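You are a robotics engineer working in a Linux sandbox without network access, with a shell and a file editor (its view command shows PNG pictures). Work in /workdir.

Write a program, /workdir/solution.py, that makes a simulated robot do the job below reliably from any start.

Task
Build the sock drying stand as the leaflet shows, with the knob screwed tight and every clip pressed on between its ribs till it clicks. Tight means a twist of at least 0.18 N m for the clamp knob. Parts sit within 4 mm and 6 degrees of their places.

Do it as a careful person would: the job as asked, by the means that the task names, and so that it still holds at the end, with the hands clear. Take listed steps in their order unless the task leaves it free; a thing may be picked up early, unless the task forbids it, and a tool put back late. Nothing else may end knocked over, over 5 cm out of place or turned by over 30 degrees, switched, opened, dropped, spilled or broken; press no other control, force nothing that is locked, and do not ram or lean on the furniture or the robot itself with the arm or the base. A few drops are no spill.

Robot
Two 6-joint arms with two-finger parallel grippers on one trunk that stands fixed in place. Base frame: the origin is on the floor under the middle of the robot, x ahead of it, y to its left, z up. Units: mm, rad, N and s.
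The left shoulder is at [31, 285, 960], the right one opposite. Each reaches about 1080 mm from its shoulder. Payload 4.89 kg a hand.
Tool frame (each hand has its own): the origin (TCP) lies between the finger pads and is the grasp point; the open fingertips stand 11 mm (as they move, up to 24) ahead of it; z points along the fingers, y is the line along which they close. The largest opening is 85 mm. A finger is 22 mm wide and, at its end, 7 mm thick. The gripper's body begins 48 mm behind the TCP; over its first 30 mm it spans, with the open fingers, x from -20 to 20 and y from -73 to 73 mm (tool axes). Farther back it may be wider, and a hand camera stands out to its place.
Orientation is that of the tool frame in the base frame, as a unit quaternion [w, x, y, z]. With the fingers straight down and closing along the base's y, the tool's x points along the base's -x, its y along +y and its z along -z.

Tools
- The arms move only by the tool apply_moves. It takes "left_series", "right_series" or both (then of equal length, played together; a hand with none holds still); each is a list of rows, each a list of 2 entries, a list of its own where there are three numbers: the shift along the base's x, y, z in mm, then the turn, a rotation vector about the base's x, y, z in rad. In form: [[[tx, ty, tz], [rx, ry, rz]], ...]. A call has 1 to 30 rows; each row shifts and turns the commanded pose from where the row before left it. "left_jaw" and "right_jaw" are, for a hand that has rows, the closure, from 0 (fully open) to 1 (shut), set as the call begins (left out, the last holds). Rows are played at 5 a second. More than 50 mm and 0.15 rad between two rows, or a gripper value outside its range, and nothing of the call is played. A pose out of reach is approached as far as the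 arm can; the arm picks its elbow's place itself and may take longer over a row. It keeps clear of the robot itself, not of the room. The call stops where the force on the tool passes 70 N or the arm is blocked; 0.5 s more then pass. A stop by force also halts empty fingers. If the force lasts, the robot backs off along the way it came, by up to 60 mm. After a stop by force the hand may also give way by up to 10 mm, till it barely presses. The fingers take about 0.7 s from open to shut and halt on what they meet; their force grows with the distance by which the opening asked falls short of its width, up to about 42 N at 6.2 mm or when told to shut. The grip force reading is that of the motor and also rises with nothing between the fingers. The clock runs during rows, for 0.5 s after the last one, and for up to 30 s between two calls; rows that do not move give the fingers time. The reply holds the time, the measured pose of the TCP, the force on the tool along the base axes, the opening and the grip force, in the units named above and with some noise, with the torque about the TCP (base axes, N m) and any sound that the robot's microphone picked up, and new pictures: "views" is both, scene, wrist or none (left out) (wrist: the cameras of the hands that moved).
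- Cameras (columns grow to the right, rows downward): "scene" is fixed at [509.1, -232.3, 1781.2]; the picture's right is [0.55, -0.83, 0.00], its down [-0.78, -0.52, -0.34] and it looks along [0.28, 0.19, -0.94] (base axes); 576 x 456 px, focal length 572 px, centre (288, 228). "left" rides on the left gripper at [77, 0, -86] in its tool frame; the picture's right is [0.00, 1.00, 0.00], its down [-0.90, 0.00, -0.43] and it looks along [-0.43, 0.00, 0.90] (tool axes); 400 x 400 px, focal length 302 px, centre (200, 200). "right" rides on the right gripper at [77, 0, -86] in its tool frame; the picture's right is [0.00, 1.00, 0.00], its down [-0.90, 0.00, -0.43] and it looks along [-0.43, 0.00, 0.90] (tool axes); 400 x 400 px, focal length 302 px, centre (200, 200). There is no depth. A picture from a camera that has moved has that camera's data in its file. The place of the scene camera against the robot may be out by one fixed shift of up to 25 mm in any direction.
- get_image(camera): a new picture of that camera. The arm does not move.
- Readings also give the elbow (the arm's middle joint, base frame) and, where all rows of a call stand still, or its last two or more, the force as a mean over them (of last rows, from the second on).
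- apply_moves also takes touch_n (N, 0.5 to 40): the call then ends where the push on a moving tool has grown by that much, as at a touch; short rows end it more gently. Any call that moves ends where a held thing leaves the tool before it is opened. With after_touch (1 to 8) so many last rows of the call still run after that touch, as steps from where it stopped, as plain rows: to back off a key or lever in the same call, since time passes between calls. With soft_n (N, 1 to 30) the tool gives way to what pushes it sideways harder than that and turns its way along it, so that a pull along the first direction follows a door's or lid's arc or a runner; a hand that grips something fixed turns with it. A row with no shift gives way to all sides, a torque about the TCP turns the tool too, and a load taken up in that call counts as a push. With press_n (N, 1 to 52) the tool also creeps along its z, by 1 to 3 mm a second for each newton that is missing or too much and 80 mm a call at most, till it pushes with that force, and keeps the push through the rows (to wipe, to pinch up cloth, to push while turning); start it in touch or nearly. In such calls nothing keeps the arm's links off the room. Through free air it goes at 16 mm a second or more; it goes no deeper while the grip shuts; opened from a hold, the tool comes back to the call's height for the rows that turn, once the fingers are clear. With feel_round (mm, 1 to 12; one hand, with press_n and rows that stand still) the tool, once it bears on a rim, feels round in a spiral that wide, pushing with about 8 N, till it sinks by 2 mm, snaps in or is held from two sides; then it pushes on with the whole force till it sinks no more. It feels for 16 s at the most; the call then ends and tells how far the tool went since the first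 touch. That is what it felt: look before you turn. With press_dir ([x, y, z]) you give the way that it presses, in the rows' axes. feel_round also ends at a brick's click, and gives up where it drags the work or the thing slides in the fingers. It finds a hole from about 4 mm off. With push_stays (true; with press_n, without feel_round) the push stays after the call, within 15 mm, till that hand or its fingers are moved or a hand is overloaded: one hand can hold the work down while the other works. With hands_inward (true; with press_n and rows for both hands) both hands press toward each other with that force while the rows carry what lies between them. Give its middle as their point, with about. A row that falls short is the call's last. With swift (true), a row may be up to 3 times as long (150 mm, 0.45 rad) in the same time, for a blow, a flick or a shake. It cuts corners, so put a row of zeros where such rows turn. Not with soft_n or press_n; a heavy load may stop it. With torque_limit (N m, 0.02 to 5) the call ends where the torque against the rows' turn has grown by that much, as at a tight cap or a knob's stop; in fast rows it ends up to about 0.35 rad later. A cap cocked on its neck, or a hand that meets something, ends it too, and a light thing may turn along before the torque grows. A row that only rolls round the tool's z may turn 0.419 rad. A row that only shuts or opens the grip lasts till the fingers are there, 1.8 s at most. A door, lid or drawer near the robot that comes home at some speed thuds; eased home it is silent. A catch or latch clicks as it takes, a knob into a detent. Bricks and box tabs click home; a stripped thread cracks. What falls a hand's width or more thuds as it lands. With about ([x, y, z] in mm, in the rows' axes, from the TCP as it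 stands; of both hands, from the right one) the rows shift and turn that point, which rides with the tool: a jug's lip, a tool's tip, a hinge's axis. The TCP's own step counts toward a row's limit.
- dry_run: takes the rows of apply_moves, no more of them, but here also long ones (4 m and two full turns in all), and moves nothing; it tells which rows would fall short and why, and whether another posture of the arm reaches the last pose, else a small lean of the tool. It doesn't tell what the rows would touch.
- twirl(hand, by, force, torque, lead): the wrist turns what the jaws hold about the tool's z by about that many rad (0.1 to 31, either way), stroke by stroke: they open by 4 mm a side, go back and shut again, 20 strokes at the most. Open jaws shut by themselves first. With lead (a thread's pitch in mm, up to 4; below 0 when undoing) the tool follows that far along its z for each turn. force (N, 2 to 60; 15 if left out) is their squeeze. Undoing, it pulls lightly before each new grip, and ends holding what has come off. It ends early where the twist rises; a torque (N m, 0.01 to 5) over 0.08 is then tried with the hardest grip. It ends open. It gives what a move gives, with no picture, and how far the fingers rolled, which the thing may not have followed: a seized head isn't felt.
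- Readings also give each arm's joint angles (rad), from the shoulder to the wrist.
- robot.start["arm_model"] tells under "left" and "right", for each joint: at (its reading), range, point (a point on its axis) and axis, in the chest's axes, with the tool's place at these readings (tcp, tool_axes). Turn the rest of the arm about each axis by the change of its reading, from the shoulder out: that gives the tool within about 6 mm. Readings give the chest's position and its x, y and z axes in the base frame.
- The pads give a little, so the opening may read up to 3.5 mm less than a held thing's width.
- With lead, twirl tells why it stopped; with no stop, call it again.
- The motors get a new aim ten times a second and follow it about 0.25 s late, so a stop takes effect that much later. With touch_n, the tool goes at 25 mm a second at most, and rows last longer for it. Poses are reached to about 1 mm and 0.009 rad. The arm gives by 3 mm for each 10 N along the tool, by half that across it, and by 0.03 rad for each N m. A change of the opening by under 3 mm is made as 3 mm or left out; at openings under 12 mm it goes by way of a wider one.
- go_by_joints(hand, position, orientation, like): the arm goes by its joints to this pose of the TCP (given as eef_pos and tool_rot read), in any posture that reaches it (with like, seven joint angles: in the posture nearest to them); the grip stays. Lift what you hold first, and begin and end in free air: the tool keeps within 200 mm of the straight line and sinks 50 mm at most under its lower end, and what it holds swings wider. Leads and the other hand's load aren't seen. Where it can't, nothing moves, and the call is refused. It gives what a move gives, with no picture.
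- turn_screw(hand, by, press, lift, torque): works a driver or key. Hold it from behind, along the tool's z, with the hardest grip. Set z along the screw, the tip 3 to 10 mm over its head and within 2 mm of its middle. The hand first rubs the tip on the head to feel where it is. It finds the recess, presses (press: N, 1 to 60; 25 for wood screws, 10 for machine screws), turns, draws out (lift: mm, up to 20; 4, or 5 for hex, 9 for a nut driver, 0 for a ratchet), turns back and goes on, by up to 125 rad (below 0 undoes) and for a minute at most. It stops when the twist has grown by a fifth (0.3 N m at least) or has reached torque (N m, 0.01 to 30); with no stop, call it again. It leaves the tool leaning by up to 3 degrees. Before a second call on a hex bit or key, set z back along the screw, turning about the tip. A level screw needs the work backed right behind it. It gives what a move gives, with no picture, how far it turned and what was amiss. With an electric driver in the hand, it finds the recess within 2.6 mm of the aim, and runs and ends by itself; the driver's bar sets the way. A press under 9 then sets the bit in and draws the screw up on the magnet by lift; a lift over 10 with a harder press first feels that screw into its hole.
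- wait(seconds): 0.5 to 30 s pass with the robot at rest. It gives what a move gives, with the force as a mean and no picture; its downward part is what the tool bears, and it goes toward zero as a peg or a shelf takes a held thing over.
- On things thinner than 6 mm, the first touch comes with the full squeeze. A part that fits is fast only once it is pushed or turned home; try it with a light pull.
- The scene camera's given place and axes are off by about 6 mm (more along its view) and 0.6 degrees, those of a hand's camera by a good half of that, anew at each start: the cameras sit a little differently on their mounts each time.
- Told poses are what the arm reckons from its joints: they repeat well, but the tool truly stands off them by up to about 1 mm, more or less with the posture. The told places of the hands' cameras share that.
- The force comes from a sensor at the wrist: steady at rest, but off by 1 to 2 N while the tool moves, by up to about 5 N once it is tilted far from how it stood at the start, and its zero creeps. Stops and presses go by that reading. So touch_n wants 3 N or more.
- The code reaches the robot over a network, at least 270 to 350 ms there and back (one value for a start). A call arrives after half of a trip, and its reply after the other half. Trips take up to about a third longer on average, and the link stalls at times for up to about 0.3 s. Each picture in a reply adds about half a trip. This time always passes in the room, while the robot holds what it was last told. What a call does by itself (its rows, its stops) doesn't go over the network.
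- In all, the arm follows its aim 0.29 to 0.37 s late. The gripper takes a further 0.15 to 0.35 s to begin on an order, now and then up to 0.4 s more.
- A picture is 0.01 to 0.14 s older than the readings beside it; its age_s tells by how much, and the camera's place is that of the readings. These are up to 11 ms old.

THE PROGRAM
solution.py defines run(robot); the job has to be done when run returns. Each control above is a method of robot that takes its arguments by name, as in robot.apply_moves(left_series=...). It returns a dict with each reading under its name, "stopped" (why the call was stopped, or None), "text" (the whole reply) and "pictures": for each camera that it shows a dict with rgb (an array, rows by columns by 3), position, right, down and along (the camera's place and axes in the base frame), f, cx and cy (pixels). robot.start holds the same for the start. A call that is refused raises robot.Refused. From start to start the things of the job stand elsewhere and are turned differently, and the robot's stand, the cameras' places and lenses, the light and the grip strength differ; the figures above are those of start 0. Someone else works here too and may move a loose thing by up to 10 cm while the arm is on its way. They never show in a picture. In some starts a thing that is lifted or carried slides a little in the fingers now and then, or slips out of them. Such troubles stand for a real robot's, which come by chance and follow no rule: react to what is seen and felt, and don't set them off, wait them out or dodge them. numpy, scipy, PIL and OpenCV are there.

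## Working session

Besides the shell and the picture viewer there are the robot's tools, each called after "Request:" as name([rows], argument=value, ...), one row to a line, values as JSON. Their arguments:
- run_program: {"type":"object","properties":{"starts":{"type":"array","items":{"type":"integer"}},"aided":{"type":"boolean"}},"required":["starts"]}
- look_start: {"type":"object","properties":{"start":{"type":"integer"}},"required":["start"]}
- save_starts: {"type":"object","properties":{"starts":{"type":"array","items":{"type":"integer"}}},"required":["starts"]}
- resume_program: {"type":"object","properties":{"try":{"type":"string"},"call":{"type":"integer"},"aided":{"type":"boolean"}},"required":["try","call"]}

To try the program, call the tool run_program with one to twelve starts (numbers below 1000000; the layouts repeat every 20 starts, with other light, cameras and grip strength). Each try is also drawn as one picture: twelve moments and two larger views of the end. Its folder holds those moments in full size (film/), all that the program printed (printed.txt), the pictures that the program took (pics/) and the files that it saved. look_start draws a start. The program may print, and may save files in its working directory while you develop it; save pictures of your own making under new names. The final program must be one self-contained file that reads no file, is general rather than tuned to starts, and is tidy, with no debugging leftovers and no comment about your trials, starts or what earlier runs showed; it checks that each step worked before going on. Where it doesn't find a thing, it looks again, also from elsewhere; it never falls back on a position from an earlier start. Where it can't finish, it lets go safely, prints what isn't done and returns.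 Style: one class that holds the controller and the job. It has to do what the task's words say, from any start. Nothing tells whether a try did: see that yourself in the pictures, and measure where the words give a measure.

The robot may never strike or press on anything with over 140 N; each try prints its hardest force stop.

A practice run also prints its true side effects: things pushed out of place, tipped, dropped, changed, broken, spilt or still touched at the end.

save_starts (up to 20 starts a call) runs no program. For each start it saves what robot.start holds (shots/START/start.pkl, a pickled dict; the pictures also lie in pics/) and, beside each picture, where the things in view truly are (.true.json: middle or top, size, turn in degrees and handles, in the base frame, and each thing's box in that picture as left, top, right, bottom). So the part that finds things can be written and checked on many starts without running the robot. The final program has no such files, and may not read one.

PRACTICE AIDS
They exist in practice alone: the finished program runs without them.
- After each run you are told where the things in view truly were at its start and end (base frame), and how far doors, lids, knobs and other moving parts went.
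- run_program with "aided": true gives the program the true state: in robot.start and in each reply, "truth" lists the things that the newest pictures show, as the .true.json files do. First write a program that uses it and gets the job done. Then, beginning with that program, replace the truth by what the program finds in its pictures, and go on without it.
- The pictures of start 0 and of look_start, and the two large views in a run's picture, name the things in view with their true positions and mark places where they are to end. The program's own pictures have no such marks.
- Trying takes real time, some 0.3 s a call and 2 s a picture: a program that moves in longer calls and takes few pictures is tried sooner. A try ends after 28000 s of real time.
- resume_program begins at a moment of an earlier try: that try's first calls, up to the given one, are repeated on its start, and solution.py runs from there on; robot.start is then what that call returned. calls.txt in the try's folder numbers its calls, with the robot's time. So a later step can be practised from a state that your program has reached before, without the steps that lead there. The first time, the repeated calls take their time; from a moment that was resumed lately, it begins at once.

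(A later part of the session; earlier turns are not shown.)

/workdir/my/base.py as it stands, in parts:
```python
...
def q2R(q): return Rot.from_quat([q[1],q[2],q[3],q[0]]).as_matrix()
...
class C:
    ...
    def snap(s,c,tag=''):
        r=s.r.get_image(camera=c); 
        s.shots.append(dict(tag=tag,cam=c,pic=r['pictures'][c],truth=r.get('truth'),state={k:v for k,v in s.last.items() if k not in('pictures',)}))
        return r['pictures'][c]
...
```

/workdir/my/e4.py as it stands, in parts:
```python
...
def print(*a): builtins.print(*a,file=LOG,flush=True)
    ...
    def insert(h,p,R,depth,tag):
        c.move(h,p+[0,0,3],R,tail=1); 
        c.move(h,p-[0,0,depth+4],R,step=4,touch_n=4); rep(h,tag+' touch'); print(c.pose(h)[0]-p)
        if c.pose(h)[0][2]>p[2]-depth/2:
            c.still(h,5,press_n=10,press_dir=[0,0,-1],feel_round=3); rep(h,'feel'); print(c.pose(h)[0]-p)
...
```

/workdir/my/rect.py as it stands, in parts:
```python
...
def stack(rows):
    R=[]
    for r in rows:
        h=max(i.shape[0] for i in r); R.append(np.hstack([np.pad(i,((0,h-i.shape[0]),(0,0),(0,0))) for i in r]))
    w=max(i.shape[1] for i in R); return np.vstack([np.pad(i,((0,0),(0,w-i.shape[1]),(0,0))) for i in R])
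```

```bash
cd /workdir; grep -n "heard" runs/007_start38/log.txt | sed 's/stopped in row[^;]*;[^,]*,//' | cut -c1-250; for s in 58 78; do grep -v '^stopped' runs/007_start$s/log.txt | cut -c1-330 | head -6; done; python3 - <<'E'
import cv2,glob,numpy as np
R=[]
for s in (58,78):
    f=sorted(glob.glob(f'runs/007_start{s}/film/*')); print(len(f),f[:3])
    ims=[cv2.resize(cv2.imread(a),(400,316)) for a in f[:7:2]]
    p=cv2.imread(sorted(glob.glob(f'runs/007_start{s}/pics/0*_left.png'))[1]); ims.append(cv2.resize(p,(316,316)))
    R.append(np.hstack(ims))
cv2.imwrite('my/a.png',np.vstack(R))
E
```

```text
47:press t 355.9 p [746.4, -58.8, 981.1] F [-1.0, -1.6, 10.1] T [0.15, 0.07, 0.04] op 21.1 g 24.5  ['heard: snap']
grip t 6.6 p [673.8, 372.0, 767.3] F [1.1, 0.7, 0.9] T [0.04, 0.1, -0.06] op 15.5 g 39.7  []
pole touch t 17.5 p [750.1, 15.6, 854.0] F [0.9, 2.1, -2.4] T [-0.16, 0.02, -0.18] op 15.5 g 40.1  []
[-2.47711143e-02  1.40516893e-01 -3.56062818e+01]
hub t 31.1 p [688.1, -158.3, 768.2] F [0.4, -0.2, -0.4] T [0.03, 0.05, 0.01] op 58.0 g 39.8  []
  truth hub held [('stand foot', [764.0, 12.0, 762.0], -104.0, 0), ('arm hub', [790.0, 5.0, 1014.0], -14.0, 0)]
grip t 6.4 p [674.8, 371.8, 767.0] F [-0.1, -0.3, -1.8] T [-0.06, 0.01, 0.02] op 15.9 g 33.7  []
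pole touch t 17.2 p [750.4, 15.4, 854.5] F [-1.7, -2.4, 0.1] T [0.26, -0.16, 0.34] op 0.0 g 27.4  []
[-1.58598321e-02  1.30934616e-02 -3.52603634e+01]
hub t 30.7 p [688.2, -158.3, 767.8] F [0.3, 0.2, 0.0] T [-0.01, 0.05, 0.01] op 58.0 g 33.5  []
  truth hub held [('stand foot', [764.0, 12.0, 762.0], -104.0, 0), ('arm hub', [790.0, 5.0, 1014.0], -14.0, 0)]
12 ['runs/007_start58/film/00_0s.png', 'runs/007_start58/film/01_7s.png', 'runs/007_start58/film/02_7s.png']
12 ['runs/007_start78/film/00_0s.png', 'runs/007_start78/film/01_6s.png', 'runs/007_start78/film/02_6s.png']
```

View /workdir/my/a.png

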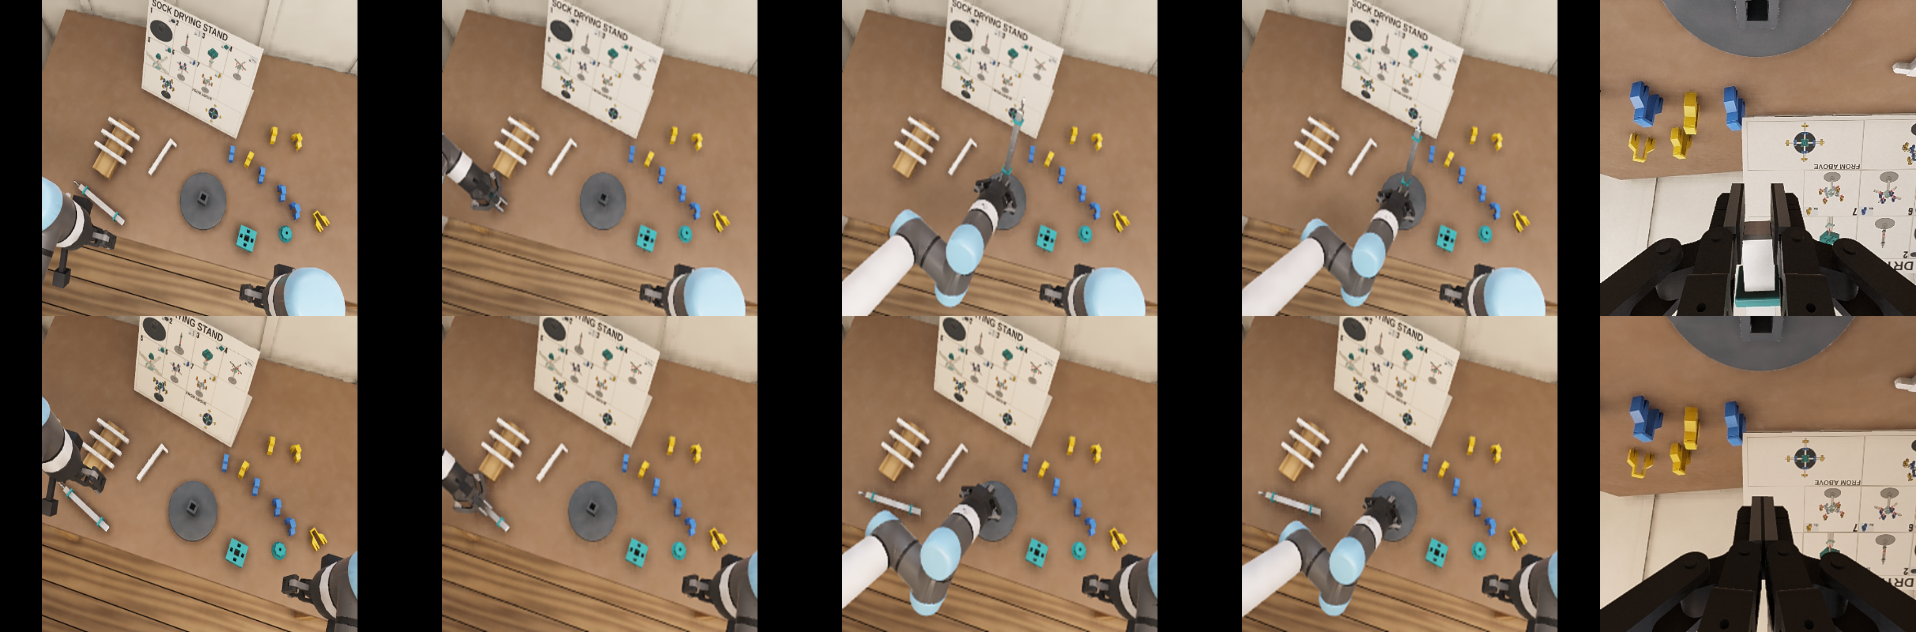

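```bash
cd /workdir
python3 - <<'E'
import sys; sys.path.insert(0,'my')
from rect import *; from base import *
import glob
for s in range(6):
    d=pickle.load(open(f'shots/{s}/start.pkl','rb'))
    for h in ('left','right'):
        p=d['pictures'][h]; R=q2R(d[h+'_tool_rot']); print(s,h,(R.T@(p['position']-d[h+'_eef_pos'])).round(1),(R.T@p['along']).round(4),(R.T@p['right']).round(4))
ims=[]
for f in sorted(glob.glob('runs/006*/shots.pkl')):
    S=pickle.load(open(f,'rb'))
    ims.append([S[i]['pic']['rgb'][...,::-1] for i in (0,2,1,3)])
cv2.imwrite('my/a.png',stack(ims[:4]))
S=pickle.load(open('runs/003_start0/shots.pkl','rb'))
a=cv2.resize(S[12]['pic']['rgb'][230:400,0:130,::-1],None,fx=5,fy=5,interpolation=cv2.INTER_CUBIC)
b=cv2.resize(S[7]['pic']['rgb'][230:400,270:400,::-1],None,fx=5,fy=5,interpolation=cv2.INTER_CUBIC)
cv2.imwrite('my/b.png',np.hstack([a,b]))
E
```

```text
0 left [ 77.5   0.2 -85.3] [-0.4305 -0.0024  0.9026] [-0.0017  1.      0.0019]
0 right [ 78.    0.8 -85.9] [-0.4296 -0.0014  0.903 ] [-0.0012  1.      0.0011]
1 left [ 76.6   0.8 -85.4] [-4.297e-01 -4.000e-04  9.030e-01] [-1.e-04  1.e+00  4.e-04]
1 right [ 76.1   1.4 -86. ] [-0.4309 -0.0015  0.9023] [-6.0e-04  1.0e+00  1.4e-03]
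2 left [ 77.3  -0.7 -85.1] [-4.283e-01  7.000e-04  9.037e-01] [ 1.1e-03  1.0e+00 -3.0e-04]
2 right [ 77.7  -0.3 -85.8] [-4.293e-01  3.000e-04  9.031e-01] [7.e-04 1.e+00 1.e-04]
3 left [ 76.9   0.8 -85.5] [-4.320e-01  1.000e-04  9.018e-01] [-3.e-04  1.e+00 -4.e-04]
3 right [ 76.1   1.1 -86.1] [-4.319e-01 -2.000e-04  9.020e-01] [2.e-04 1.e+00 4.e-04]
4 left [ 77.5  -0.4 -85.3] [-0.4308  0.0013  0.9024] [ 0.001  1.    -0.001]
4 right [ 77.7   0.  -85.3] [-4.313e-01  8.000e-04  9.022e-01] [-2.e-04  1.e+00 -1.e-03]
5 left [ 77.5  -0.5 -85. ] [-4.298e-01 -5.000e-04  9.029e-01] [8.e-04 1.e+00 9.e-04]
5 right [ 78.1  -0.1 -85.7] [-4.299e-01  3.000e-04  9.029e-01] [ 7.e-04  1.e+00 -1.e-04]
```

View /workdir/my/a.png

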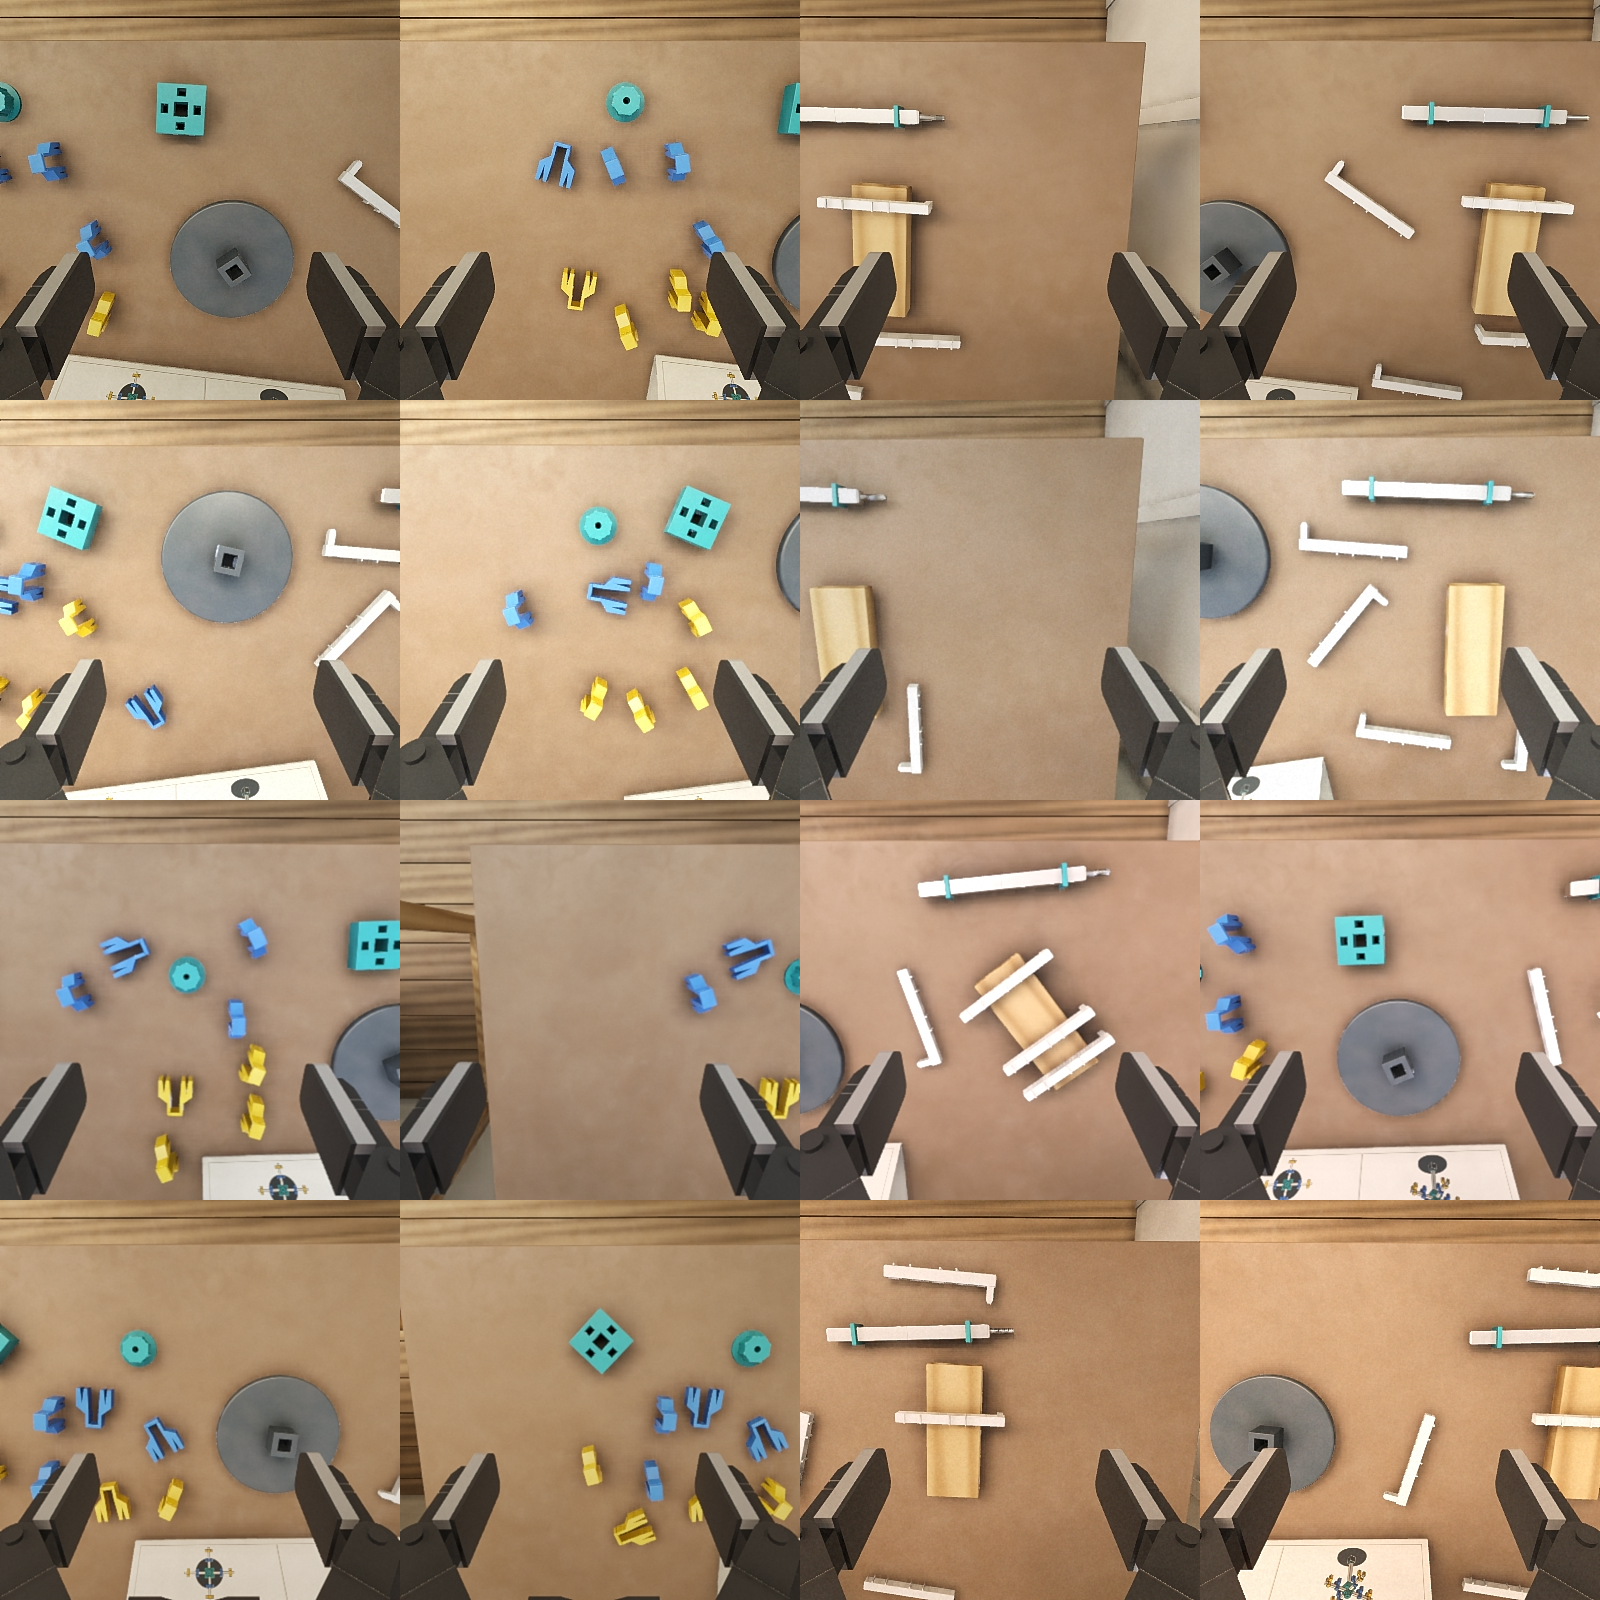

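View /workdir/my/b.png

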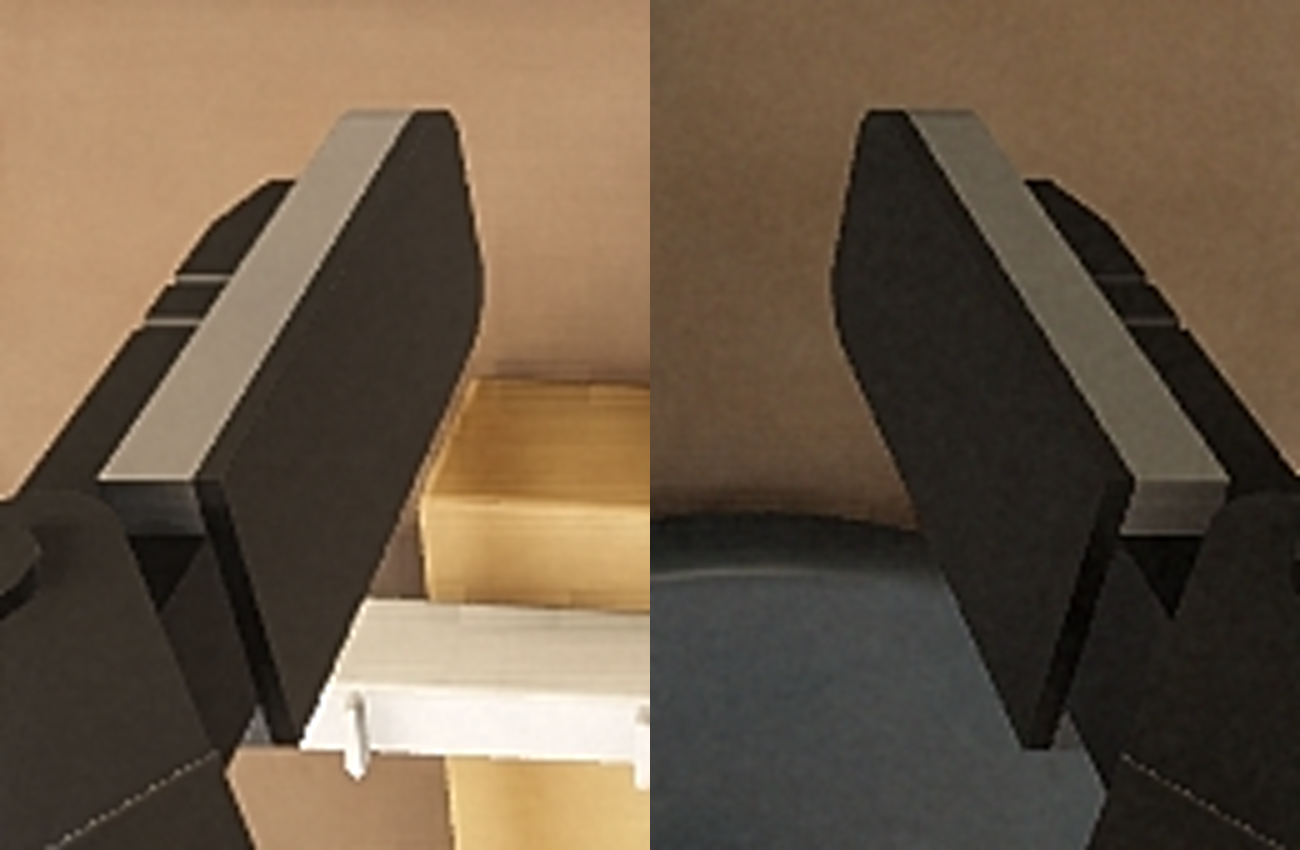

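```bash
cd /workdir && ls && cat my/base.py && cat my/rect.py && cat my/mont.py
```

```text
my
pics
runs
shots
solution.py
start0
import numpy as np, cv2, pickle
from scipy.spatial.transform import Rotation as Rot
def q2R(q): return Rot.from_quat([q[1],q[2],q[3],q[0]]).as_matrix()
def R2q(R):
    q=Rot.from_matrix(R).as_quat(); return [float(q[3]),float(q[0]),float(q[1]),float(q[2])]
def rv(v): return Rot.from_rotvec(v).as_matrix()
def rz(a): return rv([0,0,a])
def unit(v): v=np.asarray(v,float); return v/np.linalg.norm(v)
DOWN=np.diag([-1.,1,-1])
CAM_P=np.array([77.,0,-86]); 
CAM_R=np.array([[0,1,0],[-.9028,0,-.43],[-.43,0,.9028]]).T
def cam_pose(pos,target,camdown):
    a=unit(np.array(target,float)-pos); d=unit(np.array(camdown,float)-a*np.dot(a,camdown)); r=np.cross(d,a)
    R=np.array([r,d,a]).T@CAM_R.T
    R=Rot.from_matrix(R).as_matrix()
    return np.array(pos,float)-R@CAM_P,R
class C:
    def __init__(s,robot):
        s.r=robot; s.last=robot.start; s.shots=[]
    def pose(s,h): return np.array(s.last[h+'_eef_pos']),q2R(s.last[h+'_tool_rot'])
    def call(s,name,**k):
        s.last=getattr(s.r,name)(**k); return s.last
    def move(s,h,p,R=None,step=45,ang=.14,jaw=None,tail=0,**k):
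        p0,R0=s.pose(h)
        if R is None: R=R0
        d=np.array(p,float)-p0; w=Rot.from_matrix(R@R0.T).as_rotvec()
        n=max(1,int(np.ceil(max(np.linalg.norm(d)/step,np.linalg.norm(w)/ang))))
        rows=[[list(map(float,d/n)),list(map(float,w/n))]]*n+[[[0,0,0],[0,0,0]]]*tail
        if jaw is not None: k[h+'_jaw']=jaw
        while rows:
            r=s.call('apply_moves',**{h+'_series':rows[:30]},**k); rows=rows[30:]
            if r['stopped']: print('stopped',r['stopped']); break
        return r
    def snap(s,c,tag=''):
        r=s.r.get_image(camera=c); 
        s.shots.append(dict(tag=tag,cam=c,pic=r['pictures'][c],truth=r.get('truth'),state={k:v for k,v in s.last.items() if k not in('pictures',)}))
        return r['pictures'][c]
    def save(s): pickle.dump(s.shots,open('shots.pkl','wb'))
def ry(a): return rv([0,a,0])
def frame(z,y):
    z=unit(z); y=unit(np.array(y,float)-z*np.dot(z,y)); return np.array([np.cross(y,z),y,z]).T
def jaw(w): return float(np.clip(1-w/85,0,1))
class X(C):
    def rep(s,h,tag):
        r=s.last
        extra=[l for l in r['text'].split('\n') if not l.startswith(('left_','right_','chest','time_s')) and 'joints allow' not in l]
        print(tag,'t',r['time_s'],'p',r[h+'_eef_pos'],'F',r[h+'_contact_force'],'T',r[h+'_wrist_torque'],'op',r[h+'_opening'],'g',r[h+'_grasp_force'],r['stopped'],extra)
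    def still(s,h,n=3,j=None,**k):
        if j is not None: k[h+'_jaw']=j
        return s.call('apply_moves',**{h+'_series':[[[0,0,0],[0,0,0]]]*n},**k)
    def go(s,h,p,R=None,**k):
        s.move(h,p,R,tail=2,**k); return s.move(h,p,R,tail=1)
    def truth(s,name,cam='scene'):
        T=s.r.get_image(camera=cam)['truth']
        T=T['things'] if isinstance(T,dict) else T
        L=[t for t in T if name in t['name']]
        print('  truth',[(t['name'],t['centre'],t['yaw'],t['tilt']) for t in L]); return L
import pickle,cv2,numpy as np
def proj(pic,P):
    d=np.asarray(P,float)-pic['position']
    z=d@pic['along']
    return np.stack([pic['cx']+pic['f']*(d@pic['right'])/z,pic['cy']+pic['f']*(d@pic['down'])/z],-1)
def rect(pic,o,ex,ey,wx,wy,s=8,grid=10,off=-0.5):
    o,ex,ey=[np.array(a,float) for a in (o,ex,ey)]
    X,Y=np.meshgrid((np.arange(int(2*wx*s))/s-wx),(np.arange(int(2*wy*s))/s-wy))
    uv=(proj(pic,o+X[...,None]*ex+Y[...,None]*ey)+off).astype(np.float32)
    im=cv2.remap(np.ascontiguousarray(pic['rgb'][...,::-1]),uv[...,0],uv[...,1],cv2.INTER_CUBIC)
    if grid:
        g=im.copy()
        for x in range(-int(wx//grid)*grid,int(wx)+1,grid):
            cv2.line(g,(int((x+wx)*s),0),(int((x+wx)*s),9999),(0,0,255),1); cv2.putText(im,str(x),(int((x+wx)*s)+2,12),0,.4,(255,255,255),1)
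        for y in range(-int(wy//grid)*grid,int(wy)+1,grid):
            cv2.line(g,(0,int((y+wy)*s)),(9999,int((y+wy)*s)),(0,0,255),1); cv2.putText(im,str(y),(2,int((y+wy)*s)-2),0,.4,(255,255,255),1)
        im=cv2.addWeighted(im,.7,g,.3,0)
    return im
def ax(deg):
    a=np.radians(deg); return [np.cos(a),np.sin(a),0],[np.sin(a),-np.cos(a),0]
def stack(rows):
    R=[]
    for r in rows:
        h=max(i.shape[0] for i in r); R.append(np.hstack([np.pad(i,((0,h-i.shape[0]),(0,0),(0,0))) for i in r]))
    w=max(i.shape[1] for i in R); return np.vstack([np.pad(i,((0,0),(0,w-i.shape[1]),(0,0))) for i in R])
import sys,pickle,cv2,numpy as np
# mont.py shots.pkl out scale cols idx...
S=pickle.load(open(sys.argv[1],'rb')); sc=float(sys.argv[3]); cols=int(sys.argv[4])
idx=[int(a) for a in sys.argv[5:]] or range(len(S))
ims=[]
for i in idx:
    im=S[i]['pic']['rgb'][...,::-1]
    im=cv2.resize(im,(int(400*sc),int(400*sc)),interpolation=cv2.INTER_CUBIC).copy()
    cv2.putText(im,f"{i} {S[i]['tag']}",(5,15),0,.5,(0,0,255),1); ims.append(im)
while len(ims)%cols: ims.append(np.zeros_like(ims[0]))
cv2.imwrite(sys.argv[2],np.vstack([np.hstack(ims[k:k+cols]) for k in range(0,len(ims),cols)]))
```

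```bash
cd /workdir && cat my/e4.py && ls runs && ls runs/007_start38 && nproc && free -m && python3 -c "import cv2,scipy,numpy;print(cv2.__version__,scipy.__version__,numpy.__version__)"; python3 --version
```

```text
import builtins
LOG=open('log.txt','w')
def print(*a): builtins.print(*a,file=LOG,flush=True)
def run(robot):
    c=X(robot); D=np.radians; ez=np.array([0,0,1.])
    def rep(h,tag):
        c.last['stopped']=(c.last['stopped'] or '')[:0]; c.rep(h,tag)
    def see(h,name,tag):
        c.snap(h,tag); T=c.shots[-1]['truth']; T=T['things'] if isinstance(T,dict) else T
        L=[t for t in T if name in t['name'] and t['centre'][2]>850]
        print('  truth',tag,[(t['name'],t['centre'],t['yaw'],t['tilt']) for t in T if t['centre'][2]>850 or 'foot' in t['name']]); return L
    def insert(h,p,R,depth,tag):
        c.move(h,p+[0,0,3],R,tail=1); 
        c.move(h,p-[0,0,depth+4],R,step=4,touch_n=4); rep(h,tag+' touch'); print(c.pose(h)[0]-p)
        if c.pose(h)[0][2]>p[2]-depth/2:
            c.still(h,5,press_n=10,press_dir=[0,0,-1],feel_round=3); rep(h,'feel'); print(c.pose(h)[0]-p)
    h='left'; fy=-104
    a=D(70); u=np.array([np.cos(a),np.sin(a),0]); w=np.cross([0,0,1],u)
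    P=np.array([678,381,753.]); g=P+u*(-10)+ez*14
    z=unit(-ez-u); R=frame(z,w)
    if R[2,0]<0: R=frame(z,-w)
    c.move(h,g+ez*60,R,jaw=jaw(45)); c.move(h,g,R,tail=1); c.still(h,1,1); rep(h,'grip')
    g,R=c.pose(h)
    c.move(h,g+[0,0,170],R)
    O=np.array([w,np.cross(u,w),u]).T
    Rg=O.T@R; pg=O.T@(g-(P-u*115.5)); pg[0]=0
    O2=max((rz(D(fy+90*k)) for k in range(4)),key=lambda O2:(O2@Rg)[:,2]@unit([.7,-.7,0])); R2=O2@Rg
    F=np.array([764,12,784.])
    c.move(h,F+O2@pg+ez*50,R2); c.snap(h,'pole')
    insert(h,F+O2@pg,R2,32,'pole')
    c.still(h,1,jaw(50))
    p,R=c.pose(h); c.move(h,p-R[:,2]*70); c.move(h,[720,350,1000],rz(D(-106))@DOWN)
    h='right'
    R=rz(D(-8))@DOWN; H=np.array([688,-158,764.])
    c.move(h,H+[0,0,90],R,jaw=0); c.snap(h,'hub'); c.move(h,H+[0,0,4],R,tail=1); c.still(h,1,1); rep(h,'hub')
    g,R=c.pose(h); off=g-H
    R=rz(D(-14))@DOWN
    c.move(h,[700,-100,1030],R); c.move(h,[790,5,1030],R); T=see(h,'pole','hub held')[0]['centre']; top=983.5
    c.move(h,[T[0],T[1],1020],R)
    insert(h,np.array([T[0],T[1],top-30+24+off[2]]),R,23,'hub')
    c.still(h,1,0); p,R=c.pose(h); c.move(h,p+[0,0,70]); c.move(h,[700,-294,1000],DOWN)
    h='left'
    for A,k in (([825,379],2),([868,366],0),([912,354],1)):
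        a=D(-106); u=np.array([np.cos(a),np.sin(a),0]); w=np.cross(ez,u)
        A=np.array(A+[764.]); peg=A-u*62
        g=A-u*32+ez*(24+1.5)
        R=rz(a)@DOWN
        if k==0: c.move(h,[800,350,1000],DOWN)
        c.move(h,g+[0,0,50],R,jaw=jaw(30)); c.move(h,g,R,tail=1); c.still(h,1,1); g,R=c.pose(h)
        c.move(h,g+[0,0,60],R)
        O=rz(a); pg=O.T@(g-peg); Rg=O.T@R; pg[1]=0
        O2=rz(D(fy+90*k))
        c.move(h,[770,250,1030],rz(D(0 if k==2 else -60))@DOWN)
        c.move(h,np.array([764,12,954.])+O2@[20,0,45]+O2@pg,O2@Rg)
        H=np.array(see(h,'hub','arm')[0]['centre'])+[0,0,12]
        insert(h,H+O2@[20,0,20]+O2@pg,O2@Rg,20,'arm')
        c.still(h,1,jaw(30)); p,R=c.pose(h); c.move(h,p+[0,0,45]); c.move(h,[780,250,1030])
    c.move(h,[600,350,1000],DOWN)
    h='right'
    K=np.array([732,-294,740.]); R=rz(D(104-90))@DOWN
    c.move(h,K+ez*100,R,jaw=jaw(55)); c.snap(h,'knob'); c.move(h,K+ez*30,R,tail=1); c.still(h,1,1); rep(h,'knob'); off=c.pose(h)[0][2]-740
    c.move(h,[700,-200,1040],R); c.move(h,[764,12,1040],R)
    H=np.array(see(h,'hub','knob')[0]['centre']); H[:2]+=(H[:2]-[764,12])*.2
    p=np.array([H[0],H[1],983+off])
    c.move(h,p+ez*3,R,tail=1); c.move(h,p-ez*18,R,step=3,touch_n=4); rep(h,'knob touch'); print(c.pose(h)[0]-p); see(h,'knob','knob touch')
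    c.still(h,3,press_n=8,feel_round=3); rep(h,'feel'); print(c.pose(h)[0]-p); see(h,'knob','knob feel')
    for i in range(4):
        r=c.call('twirl',hand=h,by=20,force=25,torque=0.25,lead=1.25); rep(h,'twirl'); print(c.pose(h)[0]-p, r['right_joint angles']); see(h,'knob','twirl')
        if any(s in r['text'] for s in ('twist',)) and c.pose(h)[0][2]-p[2]<-10: break
    c.still(h,1,jaw(55)); p,R=c.pose(h); c.move(h,p+ez*50); c.move(h,p+ez*50,rz(D(-14))@DOWN); arms=see(h,'stand arm','built')
    H=np.array([t for t in c.shots[-1]['truth'] if 'hub' in t['name']][0]['centre'])
    for (x,y,yaw),r0,ad in (((802,-316,-59),72,-104),((843,-263,-71),128,-104)):
        R=rz(D(yaw))@DOWN; g=np.array([x,y,793+24-15.])
        c.move(h,[750,-250,1040]); c.move(h,g+ez*60,R,jaw=jaw(40)); c.snap(h,'clip'); c.move(h,g,R,tail=1); c.still(h,1,1); rep(h,'clip'); off=c.pose(h)[0][2]-788
        R=rz(D(ad))@DOWN; u=rz(D(ad))[:,0]
        c.move(h,[770,-250,1060],R); q=H+u*r0; q[2]=968+off
        c.move(h,q+ez*60,R); H=np.array(see(h,'hub','clip above')[0]['centre']); q=H+u*r0; q[2]=968+off
        c.move(h,q+ez*20,R,tail=1); c.move(h,q-ez*4,R,step=2,touch_n=4); rep(h,'clip touch'); print(c.pose(h)[0]-q); see(h,'clip','clip touch')
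        if r0==72:
            c.still(h,3,press_n=12); rep(h,'press'); print(c.pose(h)[0]-q)
        c.still(h,1,jaw(36)); p,R=c.pose(h); c.move(h,p+ez*25); c.still(h,1,1); see(h,'clip','released')
        c.move(h,p+ez*5,R,step=3,touch_n=4); rep(h,'top touch'); print(c.pose(h)[0]-q)
        for f in (10,16,22,30,40):
            r=c.still(h,2,press_n=f); rep(h,'press %d'%f); print(c.pose(h)[0]-q)
            if 'click' in r['text']: break
        see(h,'clip','pressed')
        c.move(h,c.pose(h)[0]+ez*50); see(h,'clip','after')
    c.save()
002_start1
003_start0
004_start18
005_start18
006_start0
006_start11
006_start17
006_start4
006_start6
006_start9
007_start38
007_start58
007_start78
calls.txt
film
film.png
log.txt
pics
printed.txt
shots.pkl
solution.py
2
               total        used        free      shared  buff/cache   available
Mem:            3984         210        3873          13          48        3774
Swap:              0           0           0
4.12.0 1.16.1 2.3.5
Python 3.13.15
```

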